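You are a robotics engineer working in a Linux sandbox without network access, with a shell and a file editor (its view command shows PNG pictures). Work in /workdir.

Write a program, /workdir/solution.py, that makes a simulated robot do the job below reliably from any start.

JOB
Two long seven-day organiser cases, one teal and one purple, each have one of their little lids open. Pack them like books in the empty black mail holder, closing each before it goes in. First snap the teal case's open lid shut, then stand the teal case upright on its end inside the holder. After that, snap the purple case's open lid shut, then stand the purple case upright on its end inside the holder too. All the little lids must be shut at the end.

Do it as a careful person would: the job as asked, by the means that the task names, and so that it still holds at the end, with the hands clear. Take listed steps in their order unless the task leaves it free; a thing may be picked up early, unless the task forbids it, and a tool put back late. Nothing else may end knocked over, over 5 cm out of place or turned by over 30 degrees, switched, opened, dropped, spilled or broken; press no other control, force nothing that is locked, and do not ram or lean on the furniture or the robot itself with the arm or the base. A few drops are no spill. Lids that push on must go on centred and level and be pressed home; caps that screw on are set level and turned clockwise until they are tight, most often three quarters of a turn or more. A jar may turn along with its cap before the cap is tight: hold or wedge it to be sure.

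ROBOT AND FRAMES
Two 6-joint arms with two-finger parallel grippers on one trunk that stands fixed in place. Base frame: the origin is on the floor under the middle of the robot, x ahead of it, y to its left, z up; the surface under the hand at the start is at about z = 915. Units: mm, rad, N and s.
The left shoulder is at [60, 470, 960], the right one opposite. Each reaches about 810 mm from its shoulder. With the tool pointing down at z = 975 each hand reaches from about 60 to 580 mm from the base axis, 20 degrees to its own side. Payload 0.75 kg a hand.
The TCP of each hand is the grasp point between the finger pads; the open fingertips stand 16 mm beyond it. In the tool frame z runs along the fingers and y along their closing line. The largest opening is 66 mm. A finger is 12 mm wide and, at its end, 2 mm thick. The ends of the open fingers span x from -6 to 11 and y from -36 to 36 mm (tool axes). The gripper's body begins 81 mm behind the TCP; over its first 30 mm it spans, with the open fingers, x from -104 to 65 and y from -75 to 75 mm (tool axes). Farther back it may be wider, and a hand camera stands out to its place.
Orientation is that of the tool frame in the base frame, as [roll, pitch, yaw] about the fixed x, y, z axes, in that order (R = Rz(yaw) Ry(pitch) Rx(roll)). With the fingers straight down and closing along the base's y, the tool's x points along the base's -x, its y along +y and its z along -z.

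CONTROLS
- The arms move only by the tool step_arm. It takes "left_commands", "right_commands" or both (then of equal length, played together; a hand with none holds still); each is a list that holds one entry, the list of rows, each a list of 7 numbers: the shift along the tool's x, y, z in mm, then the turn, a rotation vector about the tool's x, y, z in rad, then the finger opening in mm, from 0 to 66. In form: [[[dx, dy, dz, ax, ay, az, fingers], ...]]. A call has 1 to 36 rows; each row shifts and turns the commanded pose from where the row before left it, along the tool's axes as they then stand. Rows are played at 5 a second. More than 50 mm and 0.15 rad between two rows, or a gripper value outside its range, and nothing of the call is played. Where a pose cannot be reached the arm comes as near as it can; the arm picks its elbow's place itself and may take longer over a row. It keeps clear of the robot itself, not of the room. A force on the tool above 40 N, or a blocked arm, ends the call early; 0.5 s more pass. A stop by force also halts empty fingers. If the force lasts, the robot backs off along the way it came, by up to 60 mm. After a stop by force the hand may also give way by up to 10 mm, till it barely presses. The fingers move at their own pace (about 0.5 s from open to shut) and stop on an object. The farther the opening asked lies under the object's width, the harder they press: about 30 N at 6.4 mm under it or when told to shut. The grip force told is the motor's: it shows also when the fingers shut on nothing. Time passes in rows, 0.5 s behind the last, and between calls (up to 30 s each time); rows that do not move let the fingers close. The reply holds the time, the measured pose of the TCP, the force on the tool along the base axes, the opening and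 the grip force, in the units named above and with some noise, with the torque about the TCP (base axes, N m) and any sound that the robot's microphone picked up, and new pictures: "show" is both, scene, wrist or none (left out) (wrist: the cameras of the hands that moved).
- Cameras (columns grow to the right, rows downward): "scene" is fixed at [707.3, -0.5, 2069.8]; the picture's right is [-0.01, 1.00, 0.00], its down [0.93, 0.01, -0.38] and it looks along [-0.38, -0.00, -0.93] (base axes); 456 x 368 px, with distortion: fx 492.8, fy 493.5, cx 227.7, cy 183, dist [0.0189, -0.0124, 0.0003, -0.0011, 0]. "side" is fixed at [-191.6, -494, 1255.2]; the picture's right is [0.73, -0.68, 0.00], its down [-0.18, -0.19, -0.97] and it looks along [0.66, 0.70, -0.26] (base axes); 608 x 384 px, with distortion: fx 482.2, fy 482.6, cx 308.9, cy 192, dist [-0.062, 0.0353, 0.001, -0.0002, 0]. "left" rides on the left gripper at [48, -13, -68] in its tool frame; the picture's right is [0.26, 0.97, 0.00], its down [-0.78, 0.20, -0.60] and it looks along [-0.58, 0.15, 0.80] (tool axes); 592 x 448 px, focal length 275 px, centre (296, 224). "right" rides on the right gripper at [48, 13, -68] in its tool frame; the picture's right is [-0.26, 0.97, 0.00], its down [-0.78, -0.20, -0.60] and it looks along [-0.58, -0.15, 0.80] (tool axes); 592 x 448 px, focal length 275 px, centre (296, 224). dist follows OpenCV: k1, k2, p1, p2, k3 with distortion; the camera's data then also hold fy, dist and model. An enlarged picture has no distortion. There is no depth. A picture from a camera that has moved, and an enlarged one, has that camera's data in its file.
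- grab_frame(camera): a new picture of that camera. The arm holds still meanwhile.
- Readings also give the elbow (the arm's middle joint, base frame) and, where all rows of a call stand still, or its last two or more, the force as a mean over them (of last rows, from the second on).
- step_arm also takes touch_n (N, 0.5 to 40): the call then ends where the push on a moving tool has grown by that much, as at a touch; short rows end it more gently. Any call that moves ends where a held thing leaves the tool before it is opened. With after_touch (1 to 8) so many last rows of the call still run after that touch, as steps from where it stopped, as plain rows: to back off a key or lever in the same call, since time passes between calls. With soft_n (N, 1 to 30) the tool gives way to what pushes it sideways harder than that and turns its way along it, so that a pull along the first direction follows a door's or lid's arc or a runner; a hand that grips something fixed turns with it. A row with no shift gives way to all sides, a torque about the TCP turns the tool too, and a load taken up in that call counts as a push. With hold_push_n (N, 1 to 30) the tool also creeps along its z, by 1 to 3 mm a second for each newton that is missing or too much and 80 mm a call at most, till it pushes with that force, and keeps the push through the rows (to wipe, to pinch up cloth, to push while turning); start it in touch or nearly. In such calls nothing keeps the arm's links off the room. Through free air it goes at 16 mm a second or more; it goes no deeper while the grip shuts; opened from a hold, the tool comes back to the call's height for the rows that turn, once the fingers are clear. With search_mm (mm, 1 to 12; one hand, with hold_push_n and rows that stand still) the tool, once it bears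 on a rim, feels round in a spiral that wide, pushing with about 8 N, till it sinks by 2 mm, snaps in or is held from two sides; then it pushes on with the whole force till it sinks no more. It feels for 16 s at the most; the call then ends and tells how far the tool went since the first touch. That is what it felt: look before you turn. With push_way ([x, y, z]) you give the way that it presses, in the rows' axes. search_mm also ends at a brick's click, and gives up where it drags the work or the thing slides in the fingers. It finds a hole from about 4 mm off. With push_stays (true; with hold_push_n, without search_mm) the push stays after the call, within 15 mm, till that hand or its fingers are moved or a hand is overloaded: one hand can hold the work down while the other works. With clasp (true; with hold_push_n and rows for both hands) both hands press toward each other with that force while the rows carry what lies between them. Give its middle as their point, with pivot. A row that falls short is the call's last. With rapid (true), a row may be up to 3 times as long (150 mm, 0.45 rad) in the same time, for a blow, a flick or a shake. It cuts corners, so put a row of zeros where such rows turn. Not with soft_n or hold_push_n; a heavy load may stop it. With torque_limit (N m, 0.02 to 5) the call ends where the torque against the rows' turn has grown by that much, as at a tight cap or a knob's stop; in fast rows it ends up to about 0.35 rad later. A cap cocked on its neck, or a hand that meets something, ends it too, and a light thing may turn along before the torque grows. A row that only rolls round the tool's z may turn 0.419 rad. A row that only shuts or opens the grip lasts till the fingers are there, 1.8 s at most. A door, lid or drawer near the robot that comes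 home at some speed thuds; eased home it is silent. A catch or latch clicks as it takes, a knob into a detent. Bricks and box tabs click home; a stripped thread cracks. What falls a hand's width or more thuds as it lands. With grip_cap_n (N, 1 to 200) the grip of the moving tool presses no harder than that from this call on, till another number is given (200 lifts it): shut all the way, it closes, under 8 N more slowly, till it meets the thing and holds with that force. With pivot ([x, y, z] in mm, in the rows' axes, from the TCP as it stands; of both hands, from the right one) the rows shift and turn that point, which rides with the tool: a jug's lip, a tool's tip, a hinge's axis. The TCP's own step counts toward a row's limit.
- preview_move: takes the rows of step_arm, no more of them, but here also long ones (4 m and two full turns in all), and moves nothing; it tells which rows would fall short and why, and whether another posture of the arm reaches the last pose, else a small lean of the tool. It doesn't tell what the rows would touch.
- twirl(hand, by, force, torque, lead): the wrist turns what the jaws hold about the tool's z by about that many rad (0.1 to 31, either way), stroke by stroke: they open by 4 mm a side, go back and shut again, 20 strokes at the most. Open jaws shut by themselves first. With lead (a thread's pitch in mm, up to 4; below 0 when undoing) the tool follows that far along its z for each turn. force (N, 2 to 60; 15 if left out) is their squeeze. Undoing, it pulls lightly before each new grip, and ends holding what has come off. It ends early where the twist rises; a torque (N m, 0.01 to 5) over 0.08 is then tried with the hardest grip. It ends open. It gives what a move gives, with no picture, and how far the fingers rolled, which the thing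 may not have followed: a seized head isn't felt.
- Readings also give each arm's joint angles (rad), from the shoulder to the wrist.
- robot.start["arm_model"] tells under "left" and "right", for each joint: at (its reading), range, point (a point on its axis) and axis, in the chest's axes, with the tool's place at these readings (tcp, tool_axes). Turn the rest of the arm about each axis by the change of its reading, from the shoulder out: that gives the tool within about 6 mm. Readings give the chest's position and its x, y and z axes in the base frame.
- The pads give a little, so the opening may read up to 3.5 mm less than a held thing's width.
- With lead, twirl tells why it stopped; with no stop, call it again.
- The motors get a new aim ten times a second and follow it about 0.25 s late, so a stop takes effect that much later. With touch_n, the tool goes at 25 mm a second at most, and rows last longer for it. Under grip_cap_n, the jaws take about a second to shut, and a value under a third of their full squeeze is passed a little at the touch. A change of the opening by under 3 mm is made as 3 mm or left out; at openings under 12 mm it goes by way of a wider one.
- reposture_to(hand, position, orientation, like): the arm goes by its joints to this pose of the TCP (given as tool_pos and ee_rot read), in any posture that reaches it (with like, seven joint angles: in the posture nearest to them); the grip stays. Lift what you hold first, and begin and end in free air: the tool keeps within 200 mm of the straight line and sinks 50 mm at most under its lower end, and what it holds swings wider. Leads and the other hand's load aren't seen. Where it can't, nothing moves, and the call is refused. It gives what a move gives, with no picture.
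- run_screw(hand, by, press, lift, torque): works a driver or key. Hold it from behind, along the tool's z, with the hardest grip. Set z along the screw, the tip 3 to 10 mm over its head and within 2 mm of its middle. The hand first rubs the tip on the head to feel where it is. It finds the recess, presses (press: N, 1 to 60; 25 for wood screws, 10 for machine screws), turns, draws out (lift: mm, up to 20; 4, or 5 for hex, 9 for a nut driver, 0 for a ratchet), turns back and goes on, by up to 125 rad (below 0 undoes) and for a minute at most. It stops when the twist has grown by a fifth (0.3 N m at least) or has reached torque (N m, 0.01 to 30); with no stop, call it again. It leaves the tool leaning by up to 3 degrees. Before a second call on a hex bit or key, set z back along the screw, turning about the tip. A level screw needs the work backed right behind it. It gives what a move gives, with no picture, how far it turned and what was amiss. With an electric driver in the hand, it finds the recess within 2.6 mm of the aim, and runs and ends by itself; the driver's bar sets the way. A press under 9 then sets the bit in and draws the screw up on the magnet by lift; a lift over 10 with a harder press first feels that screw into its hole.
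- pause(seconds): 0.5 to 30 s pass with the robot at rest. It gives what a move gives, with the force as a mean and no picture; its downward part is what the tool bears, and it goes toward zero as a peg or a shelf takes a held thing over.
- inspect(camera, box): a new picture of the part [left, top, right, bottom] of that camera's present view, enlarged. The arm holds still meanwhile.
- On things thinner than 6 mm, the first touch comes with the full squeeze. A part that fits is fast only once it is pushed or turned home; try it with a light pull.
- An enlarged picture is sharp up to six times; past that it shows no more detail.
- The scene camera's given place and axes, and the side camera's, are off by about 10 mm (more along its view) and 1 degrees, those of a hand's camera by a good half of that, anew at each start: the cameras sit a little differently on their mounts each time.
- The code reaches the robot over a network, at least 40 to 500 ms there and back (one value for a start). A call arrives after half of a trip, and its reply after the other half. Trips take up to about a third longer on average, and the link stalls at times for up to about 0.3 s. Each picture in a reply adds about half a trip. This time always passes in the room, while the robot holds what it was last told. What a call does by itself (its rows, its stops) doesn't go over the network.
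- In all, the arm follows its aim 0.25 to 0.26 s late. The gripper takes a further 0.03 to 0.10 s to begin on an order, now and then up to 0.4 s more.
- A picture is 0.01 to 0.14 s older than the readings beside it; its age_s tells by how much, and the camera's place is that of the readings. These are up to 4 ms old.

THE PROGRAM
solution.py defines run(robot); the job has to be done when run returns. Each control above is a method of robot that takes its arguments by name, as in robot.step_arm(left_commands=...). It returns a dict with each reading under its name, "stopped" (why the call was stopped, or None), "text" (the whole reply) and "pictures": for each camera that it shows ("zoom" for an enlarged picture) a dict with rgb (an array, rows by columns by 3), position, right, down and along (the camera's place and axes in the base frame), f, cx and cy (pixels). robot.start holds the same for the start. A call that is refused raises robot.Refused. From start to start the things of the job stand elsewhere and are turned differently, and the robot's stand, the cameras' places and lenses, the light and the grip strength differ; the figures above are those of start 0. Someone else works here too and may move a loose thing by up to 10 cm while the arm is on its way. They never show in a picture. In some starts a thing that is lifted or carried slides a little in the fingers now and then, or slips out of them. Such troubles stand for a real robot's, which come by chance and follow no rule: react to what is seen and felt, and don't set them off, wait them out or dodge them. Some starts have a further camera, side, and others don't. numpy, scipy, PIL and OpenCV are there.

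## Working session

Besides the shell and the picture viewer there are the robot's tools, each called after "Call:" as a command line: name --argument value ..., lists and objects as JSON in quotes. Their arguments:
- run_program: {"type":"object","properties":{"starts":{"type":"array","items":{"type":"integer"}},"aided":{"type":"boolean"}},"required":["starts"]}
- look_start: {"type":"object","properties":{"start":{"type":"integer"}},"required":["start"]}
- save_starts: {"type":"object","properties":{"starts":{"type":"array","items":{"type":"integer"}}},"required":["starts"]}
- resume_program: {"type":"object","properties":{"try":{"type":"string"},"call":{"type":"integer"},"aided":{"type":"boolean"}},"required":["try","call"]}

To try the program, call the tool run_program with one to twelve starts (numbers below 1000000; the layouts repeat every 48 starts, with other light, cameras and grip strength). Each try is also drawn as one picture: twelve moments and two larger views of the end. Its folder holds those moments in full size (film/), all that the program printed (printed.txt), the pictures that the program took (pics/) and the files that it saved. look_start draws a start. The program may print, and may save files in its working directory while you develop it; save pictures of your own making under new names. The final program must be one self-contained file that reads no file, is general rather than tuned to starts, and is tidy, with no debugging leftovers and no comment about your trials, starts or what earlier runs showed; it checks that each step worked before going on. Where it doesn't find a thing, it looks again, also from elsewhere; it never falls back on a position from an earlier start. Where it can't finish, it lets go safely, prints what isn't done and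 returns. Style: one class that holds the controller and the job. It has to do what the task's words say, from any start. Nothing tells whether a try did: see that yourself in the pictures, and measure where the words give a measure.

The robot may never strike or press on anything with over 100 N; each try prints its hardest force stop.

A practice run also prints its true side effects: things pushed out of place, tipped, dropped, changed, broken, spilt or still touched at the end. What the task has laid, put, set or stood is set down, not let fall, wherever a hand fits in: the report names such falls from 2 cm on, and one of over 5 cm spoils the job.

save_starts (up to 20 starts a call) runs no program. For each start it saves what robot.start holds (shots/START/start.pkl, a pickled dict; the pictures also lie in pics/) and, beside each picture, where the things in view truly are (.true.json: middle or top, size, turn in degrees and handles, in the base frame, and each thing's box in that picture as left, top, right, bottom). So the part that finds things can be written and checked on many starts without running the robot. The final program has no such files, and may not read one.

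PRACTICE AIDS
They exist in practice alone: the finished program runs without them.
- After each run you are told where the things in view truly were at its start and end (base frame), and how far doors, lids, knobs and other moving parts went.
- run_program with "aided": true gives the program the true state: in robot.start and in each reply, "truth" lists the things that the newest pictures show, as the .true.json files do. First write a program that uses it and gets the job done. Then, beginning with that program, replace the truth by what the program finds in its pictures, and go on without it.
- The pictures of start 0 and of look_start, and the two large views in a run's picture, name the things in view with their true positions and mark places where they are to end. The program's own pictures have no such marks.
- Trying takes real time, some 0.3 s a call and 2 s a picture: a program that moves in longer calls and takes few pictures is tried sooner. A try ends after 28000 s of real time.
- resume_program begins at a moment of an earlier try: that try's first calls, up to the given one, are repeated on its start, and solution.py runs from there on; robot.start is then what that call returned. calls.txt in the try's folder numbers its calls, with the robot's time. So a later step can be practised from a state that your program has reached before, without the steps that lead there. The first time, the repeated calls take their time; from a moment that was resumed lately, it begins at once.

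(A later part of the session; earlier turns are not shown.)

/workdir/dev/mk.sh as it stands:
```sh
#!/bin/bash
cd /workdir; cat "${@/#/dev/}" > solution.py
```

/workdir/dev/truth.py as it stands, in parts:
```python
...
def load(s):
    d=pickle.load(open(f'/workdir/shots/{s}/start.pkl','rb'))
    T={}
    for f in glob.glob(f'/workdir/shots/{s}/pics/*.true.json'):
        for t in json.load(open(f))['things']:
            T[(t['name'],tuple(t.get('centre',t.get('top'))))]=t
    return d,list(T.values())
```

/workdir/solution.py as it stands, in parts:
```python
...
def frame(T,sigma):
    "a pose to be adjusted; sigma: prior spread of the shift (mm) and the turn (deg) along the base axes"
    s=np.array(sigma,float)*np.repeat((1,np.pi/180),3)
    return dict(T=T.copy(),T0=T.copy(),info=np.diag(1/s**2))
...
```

```bash
cd /workdir; cut -c1-200 runs/008_start22/printed.txt | head -18
```

```text
mount [ 1.3 -0.7  3.4  0.   0.1  0.1] [np.float64(0.96), np.float64(0.83), np.float64(0.85)]
 look [-0.7  1.7  2.1  2.   1.  -6. ] [(78, 0.8), (166, 0.83), (29, 1.0)]
 look [-0.6  1.5  3.2  0.7  0.7 -6. ] [(104, 0.81), (95, 0.91), (33, 0.97)]
 look [-1.1  1.7  2.4  0.3  0.8 -6.1] [(88, 0.8), (56, 0.89), (25, 1.0)]
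behind in case [ 2.9 42.5 62.7] F [1.7, 3.1, 5.9] w 0.0 22.0 [] [('wednesday', 70.0), ('spare fri', 70.0)]
arc in case [  3.7 -14.1  37.8] F [12.8, 13.5, 3.6] w 0.0 21.8 [] [('wednesday', 11.1), ('spare fri', 70.0)]
press8 in case [  4.4 -13.4  32.2] F [8.0, 9.6, 13.3] w 0.0 22.6 [] [('wednesday', 3.0), ('spare fri', 70.0)]
  !! None ['heard: click']
press12 in case [  5.6 -12.2  30.4] F [3.8, 4.9, 17.3] w 0.0 21.8 ['heard: click'] [('spare fri', 70.0)]
 look [-1.8  1.5  3.1  0.3  0.2 -5.8] [(68, 0.83), (85, 0.79), (20, 0.71)]
 look [-3.4  0.6  3.   0.6  0.3 -5.8] [(226, 0.91), (153, 0.81), (7, 0.78)]
at grasp in case [-96.6  -3.    8.5] F [1.0, 3.5, 5.6] w 65.9 0.1 [] [('spare fri', 70.0)]
gripped TCP in case [-97.6  -3.4  22.9] beta 0.2 close axis [-0.01  1.    0.01] case x [ 0.99 -0.12 -0.  ] z 0.0 w 49.6 8.6 []
th20 TCP in case [-98.3  -5.   21.4] beta 20.6 close axis [-0.06  0.99  0.12] case x [ 0.95 -0.19 -0.26] z 35.0 w 48.3 8.2 []
th40 TCP in case [-96.7  -8.5  21.7] beta 32.9 close axis [-0.06  0.98  0.2 ] case x [ 0.93 -0.17 -0.33] z 105.0 w 47.5 6.4 []
th60 TCP in case [-96.3 -14.4  20.6] beta 33.3 close axis [-0.05  0.98  0.19] case x [ 0.96 -0.16 -0.21] z 176.0 w 47.5 6.2 []
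th75 TCP in case [-95.7 -19.2  19.8] beta 33.2 close axis [-0.05  0.98  0.17] case x [ 0.98 -0.17 -0.13] z 184.0 w 47.5 6.2 []
tight TCP in case [-95.7 -19.6  19.8] beta 33.3 close axis [-0.05  0.98  0.18] case x [ 0.98 -0.17 -0.13] z 184.0 w 47.0 26.7 []
```

```bash
cd /workdir
mkdir -p src; cd src; cat > geometry.py <<'EOF'
"""Shut the open lid of the teal and of the purple pill case and stand both in the mail holder.

Lengths are in mm, angles in rad, poses are 4x4 matrices in the robot's base frame.
A case's frame has x along it (Sunday to Saturday), y towards the hinges and z up from its underside.
The holder's frame has x along it, y towards its back plate and z up from the counter.
"""
from itertools import product
from types import SimpleNamespace as Record

import cv2
import numpy as np
from scipy.spatial.transform import Rotation

DEG = np.pi / 180
COUNTER_Z = 915.0
COLOURS = ("teal", "purple")


# ---------------------------------------------------------------- poses and boxes

def turn(axis, angle):
    """Rotation matrices about the x, y or z axis (0, 1, 2)."""
    angle = np.asarray(angle, float)
    i, j = (axis + 1) % 3, (axis + 2) % 3
    R = np.zeros(angle.shape + (3, 3))
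    R[..., axis, axis] = 1
    R[..., i, i] = R[..., j, j] = np.cos(angle)
    R[..., j, i] = np.sin(angle)
    R[..., i, j] = -np.sin(angle)
    return R


def pose(R=np.eye(3), p=(0, 0, 0)):
    R, p = np.asarray(R, float), np.asarray(p, float)
    T = np.zeros(np.broadcast_shapes(R.shape[:-2], p.shape[:-1]) + (4, 4))
    T[..., :3, :3], T[..., :3, 3], T[..., 3, 3] = R, p, 1
    return T


def shift(x=0, y=0, z=0):
    return pose(p=np.stack(np.broadcast_arrays(x, y, z), -1))


def inv(T):
    R = T[..., :3, :3].swapaxes(-1, -2)
    return pose(R, -(R @ T[..., :3, 3:])[..., 0])


def apply(T, X):
    X = np.asarray(X, float)
    origin = T[..., :3, 3] if X.ndim == 1 else T[..., None, :3, 3]
    return X @ T[..., :3, :3].swapaxes(-1, -2) + origin


def twist(A, B):
    """The shift and the turn, along the base axes, that lead from pose A to pose B."""
    return np.r_[B[:3, 3] - A[:3, 3], Rotation.from_matrix(B[:3, :3] @ A[:3, :3].T).as_rotvec()]


def nudge(T, d):
    return pose(Rotation.from_rotvec(d[3:]).as_matrix() @ T[:3, :3], T[:3, 3] + d[:3])


def grid(*axes):
    """All combinations of the given values, as one array for each axis."""
    return [a.ravel() for a in np.meshgrid(*axes, indexing="ij")]


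def box(lo, hi, T=np.eye(4)):
    """A box as (pose of its middle, half sizes)."""
    lo, hi = np.array(lo, float), np.array(hi, float)
    return T @ pose(p=(lo + hi) / 2), (hi - lo) / 2


def moved(T, boxes):
    return [(T @ B, half) for B, half in boxes]


def gaps(P, radius, boxes):
    """The least distance between the boxes and each set of balls (P: ..., balls, 3)."""
    X = np.ascontiguousarray(np.moveaxis(P, -1, 0), np.float32)
    flat = X.reshape(3, -1)
    best = np.full(flat.shape[1], np.inf, np.float32)
    for T, half in boxes:
        B = inv(T).astype(np.float32)
        d = np.abs(B[:3, :3] @ flat + B[:3, 3:]) - half.astype(np.float32)[:, None]
        depth = np.minimum(np.maximum(np.maximum(d[0], d[1]), d[2]), 0)
        d = np.square(np.maximum(d, 0))
        best = np.minimum(best, np.sqrt(d[0] + d[1] + d[2]) + depth)
    return (best.reshape(P.shape[:-1]) - radius).min(-1)


# ---------------------------------------------------------------- the things of the job

CASE_END, LID_PITCH, LIDS = 119.0, 34.0, 7
CASE_SECTION = np.array([(22, 0), (22, 28), (-25, 39), (-30, 39), (-30, 26), (-22, 0)], float)
CASE_POINTS = np.array([(x, y, z) for x in np.linspace(-CASE_END, CASE_END, 17) for y, z in CASE_SECTION])
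HOLDER_END, HOLDER_SIDE, WALL, RIM, PLATE, FLOOR = 100.0, 40.0, 3.0, 110.0, 250.0, 4.0


def lid_frame(i, angle=0.0):
    """Origin on the hinge of lid i; the lid extends along -y."""
    return pose(turn(0, -angle), (LID_PITCH * (i - 3), 22, 27))


def case_boxes(lids):
    """The body, then each lid and its tab; lids maps the open lids to their angles."""
    boxes = [box((-CASE_END, -22, 0), (CASE_END, 22, 26))]
    for i in range(LIDS):
        F = lid_frame(i, lids.get(i, 0.0))
        boxes += [box((-16.4, -52, -1), (16.4, 0, 1), F), box((-7, -51.8, 1), (7, -46.8, 12), F)]
    return boxes


def case_solid(T, lids=()):
    """A case's rough shape, as an obstacle."""
    boxes = [box((-CASE_END, -30, 0), (CASE_END, 22, 28)), box((-109, -30, 28), (109, -25, 39))]
    return moved(T, boxes + [box((-17, -52, -1), (17, 0, 12), lid_frame(i, lids[i])) for i in lids])


def holder_solid(T=np.eye(4)):
    """The pocket, taken as filled, and the back plate."""
    x, y = HOLDER_END, HOLDER_SIDE
    return [box((-x, -y, 0), (x, y - WALL, RIM), T), box((-x, y - WALL, 0), (x, y, PLATE), T)]


def holder_walls(T, thick=WALL):
    x, y = HOLDER_END - WALL, HOLDER_SIDE - WALL
    return [box((-x - thick, -y - thick, 0), (x + thick, -y, RIM), T),
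            box((-x - thick, -y, 0), (-x, y, RIM), T), box((x, -y, 0), (x + thick, y, RIM), T),
            box((-HOLDER_END, y, 0), (HOLDER_END, y + thick, PLATE), T)]


# The workplace, in the frame of the holder where it is first seen, at the counter's corner.
COUNTER_FROM, COUNTER_TO = (-112, -700), (378, 33)
KEEP_OUT = [box((378, -700, -400), (900, 120, 900)),     # the fridge
            box((-25, -900, 425), (400, -330, 900)),     # the wall cabinet
            box((0, -700, 0), (380, -340, 150)),         # tubes and bottles
            box((235, -450, 0), (380, -235, 190))]       # tall jars
ROBOT_STAND = [box((-400, -700, 700), (210, 700, 865)), box((-190, -40, 860), (-110, 40, 2000))]


# ---------------------------------------------------------------- the arms

SHOULDER = {"left": np.array([60.0, 470, 960]), "right": np.array([60.0, -470, 960])}
MIRROR = {"left": np.array([-1.0, 1, 1, -1, 1, -1]), "right": np.ones(6)}
UPPER, CRANK, FORE, HAND = 300.0, 60.0, 300.0, 199.7
JOINT_MIN = np.array([-3.054, -1.815, 0.5, -3.054, 0.2, -3.054])   # clear of the stretched elbow and wrist
JOINT_MAX = np.array([3.054, 1.222, 2.9, 3.054, 2.199, 3.054])
WIDE_OPEN = 66.0
FINGERTIP = shift(3, 0, 18)


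def forward(side, q):
    """The tool's pose and the corners of the arm (shoulder, crank, elbow, wrist) for joint angles q."""
    a = np.moveaxis(np.asarray(q) * MIRROR[side], -1, 0)
    waist = turn(2, a[0])
    upper, fore = waist @ turn(1, a[1]), waist @ turn(1, a[1] + a[2])
    crank = SHOULDER[side] + UPPER * upper[..., 2]
    elbow = crank + CRANK * upper[..., 0]
    wrist = elbow + FORE * fore[..., 2]
    R = fore @ turn(2, a[3]) @ turn(1, a[4]) @ turn(2, a[5])
    return pose(R, wrist + HAND * R[..., 2]), (SHOULDER[side], crank, elbow, wrist)


def inverse(side, T):
    """Joint angles for tool poses, with the elbow up and the wrist bent forward; nan if out of reach."""
    upper, crank = np.hypot(UPPER, CRANK), np.arctan2(CRANK, UPPER)
    w = T[..., :3, 3] - HAND * T[..., :3, 2] - SHOULDER[side]
    d = np.linalg.norm(w, axis=-1)
    d = np.where((d > 60) & (d < upper + FORE), d, np.nan)
    waist = np.arctan2(w[..., 1], w[..., 0])
    lift = np.arccos(w[..., 2] / d) - np.arccos((upper ** 2 + d ** 2 - FORE ** 2) / (2 * upper * d)) - crank
    bend = np.pi - np.arccos((upper ** 2 + FORE ** 2 - d ** 2) / (2 * upper * FORE)) + crank
    M = (turn(2, waist) @ turn(1, lift + bend)).swapaxes(-1, -2) @ T[..., :3, :3]
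    wrist = (np.arctan2(M[..., 1, 2], M[..., 0, 2]), np.arccos(np.clip(M[..., 2, 2], -1, 1)),
             np.arctan2(M[..., 2, 1], -M[..., 2, 0]))
    return np.stack([waist, lift, bend, *wrist], -1) * MIRROR[side]


def leeway(q):
    """How far joint angles stay inside their ranges."""
    return np.nan_to_num(np.minimum(q - JOINT_MIN, JOINT_MAX - q).min(-1), nan=-1)


def finger_balls(opening):
    """Both fingers as balls (x, y, z, radius) in the tool frame."""
    balls = []
    for z in (16, 10, 4, -3, -11, -20, -30, -42, -55, -68):
        x0, x1 = np.interp(z, (-75, -52, 18), (-22, -27, -3)), np.interp(z, (-75, -45, 18), (26, 33, 9))
        y0, y1 = np.interp(z, (-55, 18), (6, 0)), np.interp(z, (-45, 18), (28, 2.5))
        r = max(2, (y1 - y0) / 2)
        for x, s in product(np.linspace(x0 + 0.8 * r, x1 - 0.8 * r, 3), (-1, 1)):
            balls.append((x, s * (opening + y0 + y1) / 2, z, r))
    return np.array(balls)


def palm_balls(side):
    """The gripper's rail, camera, motor, bracket and wrist as balls in the tool frame."""
    lens = 13 if side == "right" else -13
    balls = [(x, y, -87, 15) for x in (-11, 15) for y in np.linspace(-66, 66, 7)]
    balls += [(52 + x, lens + y, -78, 11) for x in (-4, 4) for y in (-4, 4)] + [(40, lens, -87, 14)]
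    balls += [(x, 0, -117, 25) for x in (-20, -2)]
    balls += [(x, y, z, 17) for x, z in ((-55, -118), (-77, -120), (-100, -112)) for y in (-11, 11)]
    return np.array(balls + [(0, 0, z, 33) for z in (-150, -175, -200)], float)


def link_balls(corners):
    """The centres and radii of balls along the upper arm and the forearm."""
    shoulder, crank, elbow, wrist = (c[..., None, :] for c in corners)
    t = np.linspace(0, 1, 9)[:, None]
    return np.concatenate([shoulder + t[2:] * (crank - shoulder), elbow + t * (wrist - elbow)], -2), np.full(16, 37.0)
EOF
cat > planning.py <<'EOF'


# ---------------------------------------------------------------- planning
# A plan's risk adds up how near it comes to obstacles and to the ends of the joints' ranges.

def risk_of(clearance):
    return np.exp(np.minimum((10 - clearance) / 5, 20))


def joints_for(arm, T):
    """Joint angles that bring the real hand to poses T; arm.skew leads from the read pose to the real one."""
    return inverse(arm.side, T @ inv(arm.skew))


def path_risk(arm, T, opening, world, case=None):
    """Risk of short tool paths T (paths, poses, 4, 4); case: boxes that only the fingers may touch."""
    q = joints_for(arm, T)
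    room = leeway(q).min(1)
    room[~(np.abs(np.diff(q, axis=1)).max((1, 2), initial=0) < 1.2)] = -1
    ok = np.flatnonzero(room > 0.03)
    risk = np.full(len(T), np.inf)
    fingers, palm = finger_balls(opening), palm_balls(arm.side)
    for part in np.array_split(ok, len(ok) // 300 + 1):
        links, radii = link_balls(forward(arm.side, q[part])[1])
        F, P = apply(T[part], fingers[:, :3]), apply(T[part], palm[:, :3])
        solid = world.fixed + world.holder
        clear = [gaps(F, fingers[:, 3], solid + world.standing), gaps(F, fingers[:, 3], [world.counter]) + 12,
                 gaps(P, palm[:, 3], solid + world.standing + [world.counter]) - 3,
                 gaps(links, radii, solid + world.standing + [world.counter]) - 8]
        if world.lying:
            clear += [gaps(F, fingers[:, 3], world.lying) + 8, gaps(P, palm[:, 3], world.lying)]
        risk[part] = sum(risk_of(c.min(1)) for c in clear) + np.exp((0.05 - room[part]) / 0.08)
    return risk


def grasp_pose(end, roll, lean, along):
    """The tool in a case's frame, gripping across its width, 'along' from its middle towards its top 'end'
    (+-1). The hand leans towards that end by 'lean'; roll (+-1) tells which side of the hand faces it."""
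    end, roll, lean, along = np.broadcast_arrays(end, roll, lean, along)
    R = turn(1, end * lean) @ turn(2, (end * roll < 0) * np.pi) @ np.diag([1.0, -1, -1])
    height = 24 + 2 * np.sin(lean) ** 2
    return pose(R, np.stack([end * along, np.full(end.shape, -4), height], -1)) @ shift(-3)


def grasp_choices(side, leans, alongs):
    """Grasps whose palm clears the case, with what each adds to the risk."""
    end, roll, lean, along = grid((1, -1), (1, -1), np.array(leans) * DEG, alongs)
    G, palm = grasp_pose(end, roll, lean, along), palm_balls(side)
    risk = risk_of(gaps(apply(G, palm[:, :3]), palm[:, 3], case_solid(np.eye(4))))
    ok = risk < 1
    return G[ok], end[ok], (risk + 0.1 * (along / 100) ** 2 + 0.1 * np.sin(lean) ** 2)[ok]


def pick_path(T):
    """Poses of an approach and a lift for grasps T."""
    return np.stack([T @ shift(z=-55), T, shift(z=50) @ T], -3)


def standing_pose(end, facing, x, y):
    """A case on its end on the holder's floor, its underside facing the given way, centred on (x, y)."""
    end, facing, x, y = np.broadcast_arrays(end, facing, x, y)
    R = turn(2, facing) @ turn(0, (end < 0) * np.pi) @ turn(1, -np.pi / 2)
    section = CASE_SECTION @ R[..., :2, 1:].swapaxes(-1, -2)
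    middle = (section.max(-2) + section.min(-2)) / 2
    return pose(R, np.stack([x - middle[..., 0], y - middle[..., 1], np.full(x.shape, FLOOR + CASE_END)], -1))


def entry_path(K, tilt):
    """A case's poses, in the holder's frame, from above the rim down to the standing poses K. It starts
    tilted along the holder by 'tilt', with its foot kept off the end wall, and straightens as it sinks."""
    rim = RIM - FLOOR
    lift = np.array([rim + 22, rim - 5, rim - 35, rim - 65, 15, 0])
    angle = np.asarray(tilt)[..., None] * np.array([1, 0.85, 0.6, 0.3, 0, 0])
    way = np.sign(tilt)[..., None]
    section = apply(K, CASE_POINTS[:6])[..., 0]
    middle, half = (section.max(-1) + section.min(-1))[..., None] / 2, np.ptp(section, axis=-1)[..., None] / 2
    lift = lift + half * np.abs(np.sin(angle))
    reach = way * middle + np.maximum(rim - lift, 0) * np.abs(np.tan(angle)) + half / np.cos(angle)
    back = np.maximum(reach - np.maximum(HOLDER_END - WALL - 14, way * middle + half), 0)
    back[..., 0] = back[..., 1]
    return (shift(middle - way * back, 0, FLOOR + lift) @ pose(turn(1, angle))
            @ shift(-middle, 0, -FLOOR) @ K[..., None, :, :])


def place_risk(arm, G, path, world):
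    """Risk of taking a case, held at G, along paths (paths, poses, 4, 4) into the holder and backing off."""
    T = path @ G[..., None, :, :]
    risk = path_risk(arm, np.concatenate([T, T[:, -1:] @ shift(z=-45)], 1), WIDE_OPEN - 2, world)
    ok = np.isfinite(risk)
    walls = holder_walls(world.H, 15) + world.standing
    risk[ok] += risk_of(gaps(apply(path[ok], CASE_POINTS), 0, walls).min(1) + 2)
    return risk


def placings(arm, G, end, slots, world):
    """For each grasp, the least risky way to stand the case at one of the slots: risks and the case's paths."""
    g, facing, x, y = grid(np.arange(len(G)), np.arange(-180, 180, 10) * DEG, slots, (0, -8))
    K = standing_pose(end[g], facing, x, y)
    ok = leeway(joints_for(arm, world.H @ K @ G[g])) > 0.03
    g, K, facing = g[ok], K[ok], facing[ok]
    bias = 0.3 * np.cos(facing) ** 2
    first = path_risk(arm, (world.H @ K @ G[g])[:, None], WIDE_OPEN - 2, world) + bias
    first += risk_of(gaps(apply(world.H @ K, CASE_POINTS), 0, holder_walls(world.H, 15) + world.standing) + 2)
    keep = [i for k in range(len(G)) for i in sorted(np.flatnonzero((g == k) & (first < 12)), key=first.__getitem__)[:10]]
    i, tilt = grid(np.array(keep, int), np.array([0, -15, 15, -30, 30, -45, 45]) * DEG)
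    paths = world.H @ entry_path(K[i], tilt)
    risks = place_risk(arm, G[g[i]], paths, world) + bias[i] + 0.8 * np.abs(tilt)
    risk, path = np.full(len(G), np.inf), np.zeros((len(G),) + paths.shape[1:])
    for j in np.argsort(-risks):
        risk[g[i[j]]], path[g[i[j]]] = risks[j], paths[j]
    return risk, path
EOF
cat > ../dev/p1.py <<'EOF'
import pickle,time,sys
for f in('geometry','planning'): exec(open(f'/workdir/src/{f}.py').read())
np.set_printoptions(suppress=True,linewidth=170,precision=2)
Ls=pickle.load(open('/workdir/dev/layouts.pkl','rb'))
Hs={}
for k,L in Ls.items():
    H=L['O']['holder']; Hs.setdefault((int(round(np.degrees(np.arctan2(H[1,0],H[0,0]))/45)),int(H[0,3]),int(round(H[1,3]/10)*10)),H)
def mkworld(H,standing=[],lying=[]):
    return Record(H=H,fixed=moved(H,KEEP_OUT)+ROBOT_STAND,counter=box((*COUNTER_FROM,-400),(*COUNTER_TO,0),H),holder=holder_solid(H),standing=standing,lying=lying)
def descr(G,path,H):
    K=inv(H)@path; z=G[:3,2]; e=np.sign(K[-1][2,0])
    return f"e{e:+.0f} r{np.sign(G[:3,0]@(e*-z[2],0,z[0]*e)):+.0f} b{np.degrees(np.arctan2(-e*z[0],-z[2])):4.0f} xg{e*(G@shift(3))[0,3]:4.0f} psi{np.degrees(np.arctan2(-K[-1][1,2],-K[-1][0,2])):5.0f} tilt{np.degrees(np.arcsin(e*K[0][0,0])):4.0f}"
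if __name__=='__main__':
  for key in sorted(Hs):
    if key[0]==0 and (key[2]<100): continue
    H=Hs[key]; w=mkworld(H); print(key)
    for side in SHOULDER:
        arm=Record(side=side,skew=np.eye(4)); G,end,gr=grasp_choices(side,(-30,-15,0,15,30,45,60,75,90,105),(34,68,102))
        for x in(-60,0,55):
            t=time.time(); r,p=placings(arm,G,end,[x],w); r=r+gr; i=r.argmin()
            if r[i]<20: print('  ',side[0],x,f'{r[i]:.2f} n<2:{(r<2).sum()}',descr(G[i],p[i],H),f'{time.time()-t:.1f}s')
EOF
cd ../dev; time python p1.py
```

```text
(0, 375, 120)
   l -60 1.78 n<2:4 e+1 r-1 b 105 xg 102 psi   90 tilt -30 0.5s
   l 0 3.35 n<2:0 e+1 r-1 b 105 xg 102 psi   90 tilt -30 0.3s
   l 55 4.16 n<2:0 e-1 r-1 b   0 xg  68 psi   40 tilt -15 0.2s
   r -60 0.67 n<2:52 e-1 r+1 b  15 xg  34 psi   90 tilt  -0 0.7s
   r 0 0.28 n<2:47 e-1 r+1 b   0 xg  68 psi   90 tilt  -0 0.5s
   r 55 0.57 n<2:41 e-1 r+1 b  15 xg  34 psi   90 tilt -15 0.3s
(0, 425, 170)
   l -60 1.77 n<2:4 e+1 r-1 b 105 xg 102 psi   90 tilt -30 0.5s
   l 0 2.71 n<2:0 e-1 r-1 b  45 xg  34 psi   50 tilt -15 0.3s
   l 55 3.09 n<2:0 e-1 r-1 b   0 xg  68 psi   50 tilt -15 0.2s
   r -60 0.78 n<2:40 e+1 r+1 b -15 xg  68 psi   90 tilt   0 0.4s
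   r 0 0.59 n<2:31 e-1 r+1 b -15 xg  68 psi   80 tilt -15 0.2s
   r 55 1.43 n<2:8 e-1 r+1 b -15 xg  68 psi   70 tilt -15 0.1s
(0, 475, 120)
   l -60 3.51 n<2:0 e-1 r-1 b -15 xg 102 psi   50 tilt -15 0.3s
   l 0 3.68 n<2:0 e-1 r-1 b -30 xg 102 psi   50 tilt -15 0.2s
   l 55 5.33 n<2:0 e-1 r-1 b   0 xg  68 psi   30 tilt -15 0.1s
   r -60 0.74 n<2:43 e+1 r+1 b -15 xg  68 psi   90 tilt   0 0.4s
   r 0 0.53 n<2:34 e-1 r+1 b   0 xg  68 psi   80 tilt -15 0.3s
   r 55 1.33 n<2:14 e-1 r+1 b   0 xg  68 psi   70 tilt -15 0.1s
(1, 216, 240)
   l -60 1.58 n<2:4 e+1 r-1 b 105 xg 102 psi   90 tilt   0 0.2s
   l 0 1.80 n<2:4 e+1 r+1 b 105 xg 102 psi   90 tilt   0 0.2s
   l 55 1.78 n<2:2 e-1 r+1 b 105 xg 102 psi   90 tilt  -0 0.2s
   r -60 0.99 n<2:34 e+1 r+1 b  -0 xg  34 psi   80 tilt -15 0.4s
   r 0 1.34 n<2:10 e-1 r+1 b   0 xg  34 psi   70 tilt -15 0.1s
   r 55 5.43 n<2:0 e-1 r-1 b -15 xg 102 psi   40 tilt -15 0.0s
(1, 216, 320)
   l -60 1.56 n<2:4 e-1 r-1 b 105 xg 102 psi   90 tilt  -0 0.2s
   l 0 1.81 n<2:2 e-1 r+1 b 105 xg 102 psi   90 tilt  -0 0.2s
   l 55 1.56 n<2:4 e-1 r-1 b 105 xg 102 psi   90 tilt  -0 0.2s
   r -60 2.44 n<2:0 e-1 r+1 b   0 xg  34 psi   60 tilt -15 0.1s
(1, 251, 210)
   l -60 1.73 n<2:4 e+1 r-1 b 105 xg 102 psi   90 tilt   0 0.2s
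   l 0 1.90 n<2:2 e+1 r+1 b 105 xg 102 psi   90 tilt   0 0.2s
   l 55 1.87 n<2:2 e-1 r+1 b 105 xg 102 psi   90 tilt  -0 0.2s
   r -60 0.98 n<2:41 e+1 r+1 b  -0 xg  34 psi   80 tilt -15 0.5s
   r 0 0.87 n<2:21 e-1 r+1 b   0 xg  34 psi   70 tilt -15 0.2s
   r 55 3.23 n<2:0 e-1 r+1 b   0 xg  68 psi   50 tilt -15 0.1s
(1, 251, 280)
   l -60 1.70 n<2:4 e+1 r-1 b 105 xg 102 psi   90 tilt   0 0.2s
   l 0 1.78 n<2:2 e-1 r+1 b 105 xg 102 psi   90 tilt  -0 0.2s
   l 55 1.79 n<2:4 e-1 r-1 b 105 xg 102 psi   90 tilt  -0 0.2s
   r -60 1.71 n<2:5 e+1 r+1 b  -0 xg  34 psi   70 tilt -15 0.2s
   r 0 3.73 n<2:0 e-1 r+1 b   0 xg  34 psi   50 tilt -15 0.0s
(1, 286, 240)
   l -60 1.92 n<2:4 e-1 r+1 b 105 xg 102 psi   90 tilt  -0 0.2s
   l 0 1.87 n<2:2 e+1 r+1 b 105 xg 102 psi   90 tilt   0 0.2s
   l 55 1.91 n<2:2 e-1 r+1 b 105 xg 102 psi   90 tilt  -0 0.2s
   r -60 1.57 n<2:18 e+1 r+1 b  -0 xg  34 psi   70 tilt -15 0.3s
   r 0 3.10 n<2:0 e-1 r+1 b   0 xg  68 psi   50 tilt -15 0.1s
(1, 286, 320)
   l -60 1.78 n<2:2 e-1 r+1 b 105 xg 102 psi   90 tilt  -0 0.2s
   l 0 1.80 n<2:4 e+1 r+1 b 105 xg 102 psi   90 tilt   0 0.2s
   l 55 1.57 n<2:4 e-1 r-1 b 105 xg 102 psi   90 tilt  -0 0.2s
   r -60 3.06 n<2:0 e-1 r+1 b   0 xg  34 psi   50 tilt -15 0.1s
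(1, 322, 70)
   l -60 11.36 n<2:0 e+1 r+1 b  75 xg 102 psi  -90 tilt  45 0.1s
   r -60 0.68 n<2:59 e-1 r+1 b   0 xg  68 psi   90 tilt  -0 0.8s
   r 0 0.38 n<2:50 e-1 r+1 b -15 xg  68 psi   80 tilt  -0 0.5s
   r 55 1.15 n<2:28 e-1 r+1 b   0 xg  68 psi   70 tilt -15 0.3s
(1, 322, 140)
   l -60 2.31 n<2:0 e+1 r+1 b 105 xg 102 psi   90 tilt  45 0.2s
   l 0 11.15 n<2:0 e+1 r-1 b 105 xg  68 psi  100 tilt  30 0.2s
   l 55 10.76 n<2:0 e+1 r-1 b 105 xg  68 psi  100 tilt -45 0.2s
   r -60 0.79 n<2:47 e+1 r+1 b  -0 xg  34 psi   80 tilt   0 0.5s
   r 0 0.77 n<2:32 e-1 r+1 b   0 xg  68 psi   70 tilt -15 0.4s
   r 55 2.24 n<2:0 e-1 r+1 b   0 xg  34 psi   60 tilt -15 0.2s
(1, 392, 140)
   r -60 1.07 n<2:29 e+1 r+1 b  -0 xg  34 psi   80 tilt -15 0.5s
   r 0 1.58 n<2:5 e-1 r+1 b   0 xg  68 psi   60 tilt -15 0.2s
   r 55 4.41 n<2:0 e-1 r+1 b   0 xg  34 psi   40 tilt -15 0.1s
real	0m17.333s
user	0m28.933s
sys	0m0.833s
```

```bash
cd /workdir/src; python - <<'EOF'
s=open('planning.py').read()
s=s.replace('''def path_risk(arm, T, opening, world, case=None):
    """Risk of short tool paths T (paths, poses, 4, 4); case: boxes that only the fingers may touch."""''','''def path_risk(arm, T, opening, world):
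    """Risk of short tool paths T (paths, poses, 4, 4)."""''')
s=s.replace("gaps(F, fingers[:, 3], [world.counter]) + 12,","gaps(F, fingers[:, 3] - tips, [world.counter]),")
s=s.replace("    fingers, palm = finger_balls(opening), palm_balls(arm.side)\n    for part","    fingers, palm = finger_balls(opening), palm_balls(arm.side)\n    tips = np.interp(fingers[:, 2], (-10, 16), (2, 12))      # the tips are meant to come near the counter\n    for part")
s+='''

LEANS, ALONGS = (-30, -15, 0, 15, 30, 45, 60, 75, 90, 97, 105), (34, 68, 102)
SLOTS = (-62, -35, -5, 25, 58)


def slot_costs(arms, world):
    """For each slot, the risk that a case standing there leaves for the next one."""
    costs = []
    for x in SLOTS:
        then = Record(**{**vars(world), "lying": [], "standing": [box((x - 29, -26, 0), (x + 29, 26, 242), world.H)]})
        free = [other for other in SLOTS if abs(other - x) > 55]
        best = 10.0
        for arm in arms:
            G, end, risk = grasp_choices(arm.side, (-15, 0, 15, 105), ALONGS)
            best = min(best, (placings(arm, G, end, dict.fromkeys(free, 0), then)[0] + risk).min())
        costs.append(best)
    return dict(zip(SLOTS, costs))


def lying_places(world):
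    """Poses in which a case can lie on the counter, clear of everything, at most a little over an edge."""
    x, y, yaw = grid(np.arange(-40, 300, 20), np.arange(-290, -30, 15), np.arange(-180, 180, 15) * DEG)
    K = pose(turn(2, yaw), np.stack([x, y, 0 * x], -1))
    P = apply(K, CASE_POINTS)[..., :2]
    over = np.maximum(np.subtract(COUNTER_FROM, P), P - COUNTER_TO).max((1, 2))
    K = world.room @ K[over < 50]
    return K[gaps(apply(K, CASE_POINTS), 0, world.fixed + world.holder + world.lying) > 25]


def plan_relocation(arms, K, goals, goal_risk, world):
    """The best way to lay the case at K down at one of the goals."""
    best = Record(risk=np.inf)
    for arm in arms:
        G, _, risk = grasp_choices(arm.side, (-40, -20, 0, 20, 40), (0, 34, 68, 102))
        risk = risk + path_risk(arm, pick_path(K @ G), WIDE_OPEN, world)
        g, i = grid(np.argsort(risk)[:16], np.arange(len(goals)))
        travel = np.abs(joints_for(arm, goals[i] @ G[g]) - joints_for(arm, K @ G[g])).sum(1)
        total = risk[g] + goal_risk[i] + path_risk(arm, pick_path(goals[i] @ G[g]), WIDE_OPEN, world)
        total = np.nan_to_num(total + 0.08 * travel, nan=np.inf, posinf=np.inf)
        j = total.argmin()
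        if total[j] < best.risk:
            best = Record(risk=total[j], arm=arm, grasp=G[g[j]], goal=goals[i[j]], path=None)
    return best


def plan_standing(arms, K, slots, world):
    """The next step for the case lying at K: either a grasp and a path into the holder, or, where that is
    less risky, a grasp and a goal on the counter from which it can be taken better."""
    best, options = Record(risk=np.inf), []
    for arm in arms:
        G, end, risk = grasp_choices(arm.side, LEANS, ALONGS)
        placing, paths = placings(arm, G, end, slots, world)
        risk = risk + placing
        total = risk + path_risk(arm, pick_path(K @ G), WIDE_OPEN, world)
        options += [(risk[j], arm, G[j]) for j in np.argsort(risk)[:8] if risk[j] < 20]
        j = total.argmin()
        if total[j] < best.risk:
            best = Record(risk=total[j], arm=arm, grasp=G[j], goal=None, path=paths[j])
    if not options or best.risk < min(o[0] for o in options) + DETOUR + 0.5:
        return best
    goals = lying_places(world)
    risk = np.min([r + path_risk(arm, pick_path(goals @ G), WIDE_OPEN, world) for r, arm, G in options], 0)
    top = np.argsort(risk + 0.0005 * np.linalg.norm(goals[:, :3, 3] - K[:3, 3], axis=1))[:250]
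    return min(best, plan_relocation(arms, K, goals[top], risk[top] + DETOUR, world), key=lambda plan: plan.risk)
'''
s=s.replace("SLOTS = (-62, -35, -5, 25, 58)","SLOTS = (-62, -35, -5, 25, 58)\nDETOUR = 1.0")
s=s.replace('''    g, facing, x, y = grid(np.arange(len(G)), np.arange(-180, 180, 10) * DEG, slots, (0, -8))
    K = standing_pose(end[g], facing, x, y)
    ok = leeway(joints_for(arm, world.H @ K @ G[g])) > 0.03
    g, K, facing = g[ok], K[ok], facing[ok]
    bias = 0.3 * np.cos(facing) ** 2
''','''    g, facing, slot, y = grid(np.arange(len(G)), np.arange(-180, 180, 10) * DEG, np.arange(len(slots)), (0, -7))
    K = standing_pose(end[g], facing, np.array(list(slots))[slot], y)
    bias = 0.3 * np.cos(facing) ** 2 + np.array(list(slots.values()))[slot]
    ok = leeway(joints_for(arm, world.H @ K @ G[g])) > 0.03
    g, K, bias = g[ok], K[ok], bias[ok]
''')
open('planning.py','w').write(s)
s=open('../dev/p1.py').read().replace("Record(H=H,","Record(H=H,room=H,")
open('../dev/p1.py','w').write(s)
EOF
cd ../dev; cat > p2.py <<'EOF'
from p1 import *
arms=[Record(side=s,skew=np.eye(4)) for s in SHOULDER]
def fmt(K,H):
    K=inv(H)@K; return f"({K[0,3]:.0f},{K[1,3]:.0f},{np.degrees(np.arctan2(K[1,0],K[0,0])):.0f})"
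sel=[int(a) for a in sys.argv[1:]] or sorted(Ls)
for k in sel:
    O=Ls[k]['O']; H=O['holder']; t=time.time(); standing=[]; txt=f"{k:2d} {np.round(H[:2,3]).astype(int)}"
    for n in COLOURS:
        w=mkworld(H,standing,case_solid(O['purple'],{5:70*DEG}) if n=='teal' else []); K=O[n]
        slots=slot_costs(arms,w) if n=='teal' else dict.fromkeys(SLOTS,0)
        lo=min(slots.values()); slots={x:c-lo for x,c in slots.items()}
        for it in range(3):
            p=plan_standing(arms,K,slots,w)
            if not np.isfinite(p.risk): txt+=' | NONE'; break
            if p.goal is None:
                txt+=f" | {p.arm.side[0]} {p.risk:.1f} {descr(p.grasp,p.path,H)} x{(inv(H)@p.path[-1])[0,3]:.0f}".replace('  ',' '); standing=case_solid(p.path[-1]); break
            txt+=f" | MOVE {p.arm.side[0]} {p.risk:.1f} {fmt(p.goal,H)}"; K=p.goal
    print(txt,f'{time.time()-t:.0f}s',flush=True)
EOF
export OMP_NUM_THREADS=1 OPENBLAS_NUM_THREADS=1; (python p2.py $(seq 0 23) > p2a.txt 2>&1 &) ; python p2.py $(seq 24 41) 43 44 45 47 > p2b.txt 2>&1; sleep 30; cat p2a.txt p2b.txt
```

```text
 0 [375 120] | r 1.4 e+1 r+1 b -0 xg 34 psi  80 tilt  0 x59 | r 0.5 e+1 r+1 b -0 xg 102 psi  90 tilt  0 x-39 6s
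 1 [392 138] | MOVE l 49459.8 (-40,-125,15) | r 3.9 e-1 r+1 b  0 xg 102 psi  50 tilt -15 x41 | r 3.2 e-1 r+1 b 30 xg 34 psi  70 tilt -15 x-52 5s
 2 [251 279] | MOVE l 52.3 (220,-50,75) | l 2.6 e+1 r-1 b 105 xg 102 psi  90 tilt  0 x54 | r 6.8 e+1 r-1 b 15 xg 102 psi  50 tilt -15 x-53 7s
 3 [375  15] | r 1127.9 e+1 r-1 b 15 xg 34 psi  90 tilt  0 x54 | r 0.5 e+1 r+1 b -0 xg 68 psi  90 tilt  0 x-39 7s
 4 [425 170] | r 3.2 e-1 r+1 b 15 xg 34 psi  80 tilt -30 x32 | r 1.8 e+1 r-1 b -0 xg 68 psi  80 tilt  0 x-61 5s
 5 [286 244] | MOVE l 4.1 (200,-50,-105) | l 2.4 e-1 r-1 b 105 xg 102 psi  90 tilt -0 x62 | r 8.5 e+1 r+1 b 30 xg 102 psi  40 tilt -15 x-51 6s
 6 [375  20] | r 1.2 e-1 r+1 b  0 xg 34 psi  90 tilt -0 x-31 | r 0.8 e+1 r+1 b -0 xg 102 psi  90 tilt  0 x54 5s
 7 [475 120] | r 4.2 e-1 r+1 b 15 xg 68 psi  70 tilt -15 x35 | r 1.9 e-1 r+1 b  0 xg 68 psi  90 tilt -0 x-58 4s
 8 [216 244] | MOVE l 6.5 (260,-50,-90) | l 4.6 e-1 r-1 b 90 xg 68 psi  90 tilt 15 x-58 | r 10.1 e+1 r-1 b -0 xg 102 psi  60 tilt  0 x-55 8s
 9 [375  70] | MOVE r 6.7 (0,-155,-180) | r 0.9 e+1 r+1 b -0 xg 68 psi  90 tilt  0 x54 | r 0.5 e-1 r+1 b  0 xg 68 psi  90 tilt -0 x-31 9s
10 [251 209] | MOVE l 6.4 (220,-50,75) | l 3.6 e+1 r+1 b 105 xg 102 psi  90 tilt  0 x54 | r 1.1 e-1 r+1 b 15 xg 68 psi  70 tilt -15 x-25 9s
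11 [216 244] | MOVE l 6.6 (160,-35,60) | l 4.4 e+1 r-1 b 97 xg 102 psi 100 tilt 15 x-42 | r 7.1 e-1 r-1 b  0 xg 102 psi  20 tilt -0 x-42 9s
12 [216 244] | MOVE l 7.9 (160,-35,60) | l 4.4 e+1 r-1 b 97 xg 102 psi 100 tilt 15 x-42 | MOVE r 8.3 (-40,-275,-0) | r 6.8 e-1 r+1 b  0 xg 102 psi  20 tilt -0 x-42 11s
13 [375 120] | r 1.7 e+1 r+1 b -0 xg 102 psi  90 tilt -15 x54 | r 0.5 e+1 r+1 b -0 xg 68 psi  90 tilt  0 x-39 7s
14 [375  20] | r 0.8 e-1 r+1 b  0 xg 68 psi  90 tilt -0 x62 | r 0.6 e+1 r+1 b -0 xg 34 psi  90 tilt  0 x-39 7s
15 [325  70] | r 4.1 e-1 r+1 b 60 xg 102 psi  90 tilt -45 x-58 | r 0.5 e+1 r-1 b -0 xg 68 psi 100 tilt -0 x18 8s
16 [216 315] | MOVE l 9.3 (240,-50,-105) | l 3.5 e-1 r-1 b 105 xg 102 psi  90 tilt -0 x-58 | MOVE r 11.2 (-40,-290,-180) | r 9.8 e+1 r-1 b -0 xg 102 psi  20 tilt -15 x-49 9s
17 [286 315] | MOVE l 20.2 (280,-50,-90) | l 2.1 e-1 r-1 b 105 xg 102 psi  90 tilt -0 x62 | MOVE r 11.8 (-20,-215,-0) | l 10.3 e-1 r-1 b 90 xg 68 psi 100 tilt -0 x-63 9s
18 [375 -30] | r 0.9 e-1 r-1 b 30 xg 102 psi  90 tilt -0 x-31 | r 0.7 e+1 r+1 b -0 xg 68 psi  90 tilt  0 x54 7s
19 [216 244] | MOVE l 6.6 (160,-35,60) | l 4.4 e+1 r-1 b 97 xg 102 psi 100 tilt 15 x-42 | MOVE r 8.2 (-40,-155,-0) | r 6.8 e-1 r-1 b  0 xg 102 psi  20 tilt -0 x-42 11s
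20 [375  20] | r 1.0 e+1 r-1 b -15 xg 102 psi  90 tilt  0 x54 | r 0.5 e+1 r+1 b -0 xg 68 psi  90 tilt  0 x-39 7s
21 [375  20] | r 1.2 e+1 r-1 b -30 xg 102 psi  90 tilt  0 x54 | r 0.5 e+1 r+1 b -0 xg 68 psi  90 tilt  0 x-39 7s
22 [375  20] | r 0.8 e-1 r+1 b  0 xg 68 psi  90 tilt -0 x62 | r 0.5 e-1 r-1 b 30 xg 68 psi  80 tilt -0 x-28 6s
23 [286 244] | MOVE l 8.5 (200,-50,75) | l 2.5 e+1 r-1 b 105 xg 102 psi  90 tilt  0 x54 | r 3.6 e+1 r+1 b 15 xg 102 psi  60 tilt -15 x-55 7s
24 [322 138] | MOVE l 3412.6 (20,-125,-0) | MOVE r 4.7 (-40,-125,-0) | r 2.7 e-1 r+1 b  0 xg 102 psi  60 tilt -15 x38 | r 1.7 e+1 r+1 b -0 xg 102 psi  70 tilt  0 x-57 10s
25 [375  20] | r 1.2 e-1 r-1 b 15 xg 102 psi  90 tilt -0 x-31 | r 0.7 e-1 r+1 b  0 xg 68 psi  90 tilt -0 x62 6s
26 [286 315] | MOVE l 16.7 (260,-50,90) | l 2.3 e+1 r-1 b 97 xg 102 psi  90 tilt -15 x54 | MOVE r 11.8 (-20,-215,-0) | l 10.3 e-1 r-1 b 90 xg 68 psi 100 tilt -0 x-63 7s
27 [375  20] | r 939.1 e+1 r+1 b 15 xg 34 psi  90 tilt  0 x54 | r 0.7 e-1 r-1 b  0 xg 34 psi  90 tilt -0 x-31 5s
28 [216 244] | r 6.9 e+1 r+1 b 30 xg 102 psi  50 tilt -15 x-53 | MOVE r 8.8 (-40,-275,-180) | r 7.4 e+1 r+1 b -0 xg 68 psi  70 tilt  0 x-57 7s
29 [325 -31] | r 1.0 e-1 r+1 b 30 xg 102 psi  90 tilt -0 x-31 | r 0.8 e+1 r+1 b -0 xg 102 psi  90 tilt  0 x54 7s
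30 [375 120] | r 1.0 e+1 r+1 b -0 xg 68 psi  80 tilt  0 x59 | r 0.5 e+1 r+1 b -0 xg 102 psi  90 tilt  0 x-39 6s
31 [325 -30] | r 1.3 e-1 r-1 b -15 xg 68 psi  80 tilt -0 x65 | r 0.5 e-1 r+1 b  0 xg 68 psi  80 tilt -0 x-28 7s
32 [375  20] | r 2.5 e+1 r+1 b 15 xg 102 psi  90 tilt  0 x-39 | r 0.9 e+1 r+1 b -0 xg 102 psi  90 tilt  0 x54 6s
33 [286 244] | MOVE l 6.6 (200,-50,75) | l 2.5 e+1 r-1 b 105 xg 102 psi  90 tilt  0 x54 | MOVE r 3.2 (-40,-275,-0) | r 1.7 e-1 r+1 b  0 xg 102 psi  60 tilt -15 x-22 10s
34 [475 120] | r 3.1 e+1 r+1 b -0 xg 102 psi  80 tilt -30 x26 | r 1.4 e+1 r-1 b -0 xg 68 psi  80 tilt  0 x-61 5s
35 [425 -30] | r 0.7 e+1 r+1 b -0 xg 68 psi  90 tilt  0 x54 | r 1.2 e+1 r+1 b -0 xg 34 psi  90 tilt  0 x-39 6s
36 [325 -30] | r 0.7 e+1 r-1 b 45 xg 68 psi  90 tilt  0 x-39 | r 0.8 e-1 r-1 b 30 xg 34 psi 100 tilt -0 x57 8s
37 [375 120] | l 12.0 e-1 r+1 b 75 xg 102 psi -90 tilt -30 x-66 | r 1.0 e+1 r+1 b -0 xg 68 psi  80 tilt  0 x59 7s
38 [375  20] | r 2.8 e-1 r-1 b 30 xg 102 psi  80 tilt -0 x-28 | r 0.7 e-1 r+1 b  0 xg 68 psi  90 tilt -0 x62 7s
39 [322  67] | r 3.6 e+1 r-1 b 30 xg 34 psi  70 tilt -15 x30 | r 1.3 e+1 r+1 b -0 xg 68 psi  90 tilt  0 x-66 6s
40 [216 315] | MOVE l 6.1 (160,-35,60) | l 3.9 e+1 r-1 b 105 xg 102 psi  90 tilt  0 x54 | MOVE l 7.1 (260,-50,90) | l 3.9 e+1 r-1 b 90 xg 68 psi  90 tilt  0 x-66 9s
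41 [325 -30] | r 0.8 e+1 r+1 b 45 xg 102 psi  90 tilt  0 x-39 | r 0.8 e-1 r-1 b 30 xg 34 psi 100 tilt -0 x57 8s
43 [475  20] | r 1.6 e+1 r+1 b 15 xg 102 psi  80 tilt -15 x59 | r 0.5 e+1 r+1 b -0 xg 68 psi  90 tilt  0 x-39 5s
44 [325  70] | r 0.7 e+1 r+1 b -0 xg 102 psi  90 tilt  0 x-39 | r 0.9 e-1 r+1 b  0 xg 102 psi  90 tilt -0 x62 7s
45 [216 244] | r 3.3 e+1 r+1 b 15 xg 102 psi  70 tilt -15 x-57 | MOVE r 9.4 (-40,-275,-180) | r 8.0 e+1 r+1 b -0 xg 68 psi  70 tilt  0 x-57 9s
47 [325 -30] | r 1.1 e-1 r-1 b  0 xg 102 psi  90 tilt -0 x62 | r 0.6 e+1 r-1 b -0 xg 68 psi  90 tilt  0 x-39 8s
```

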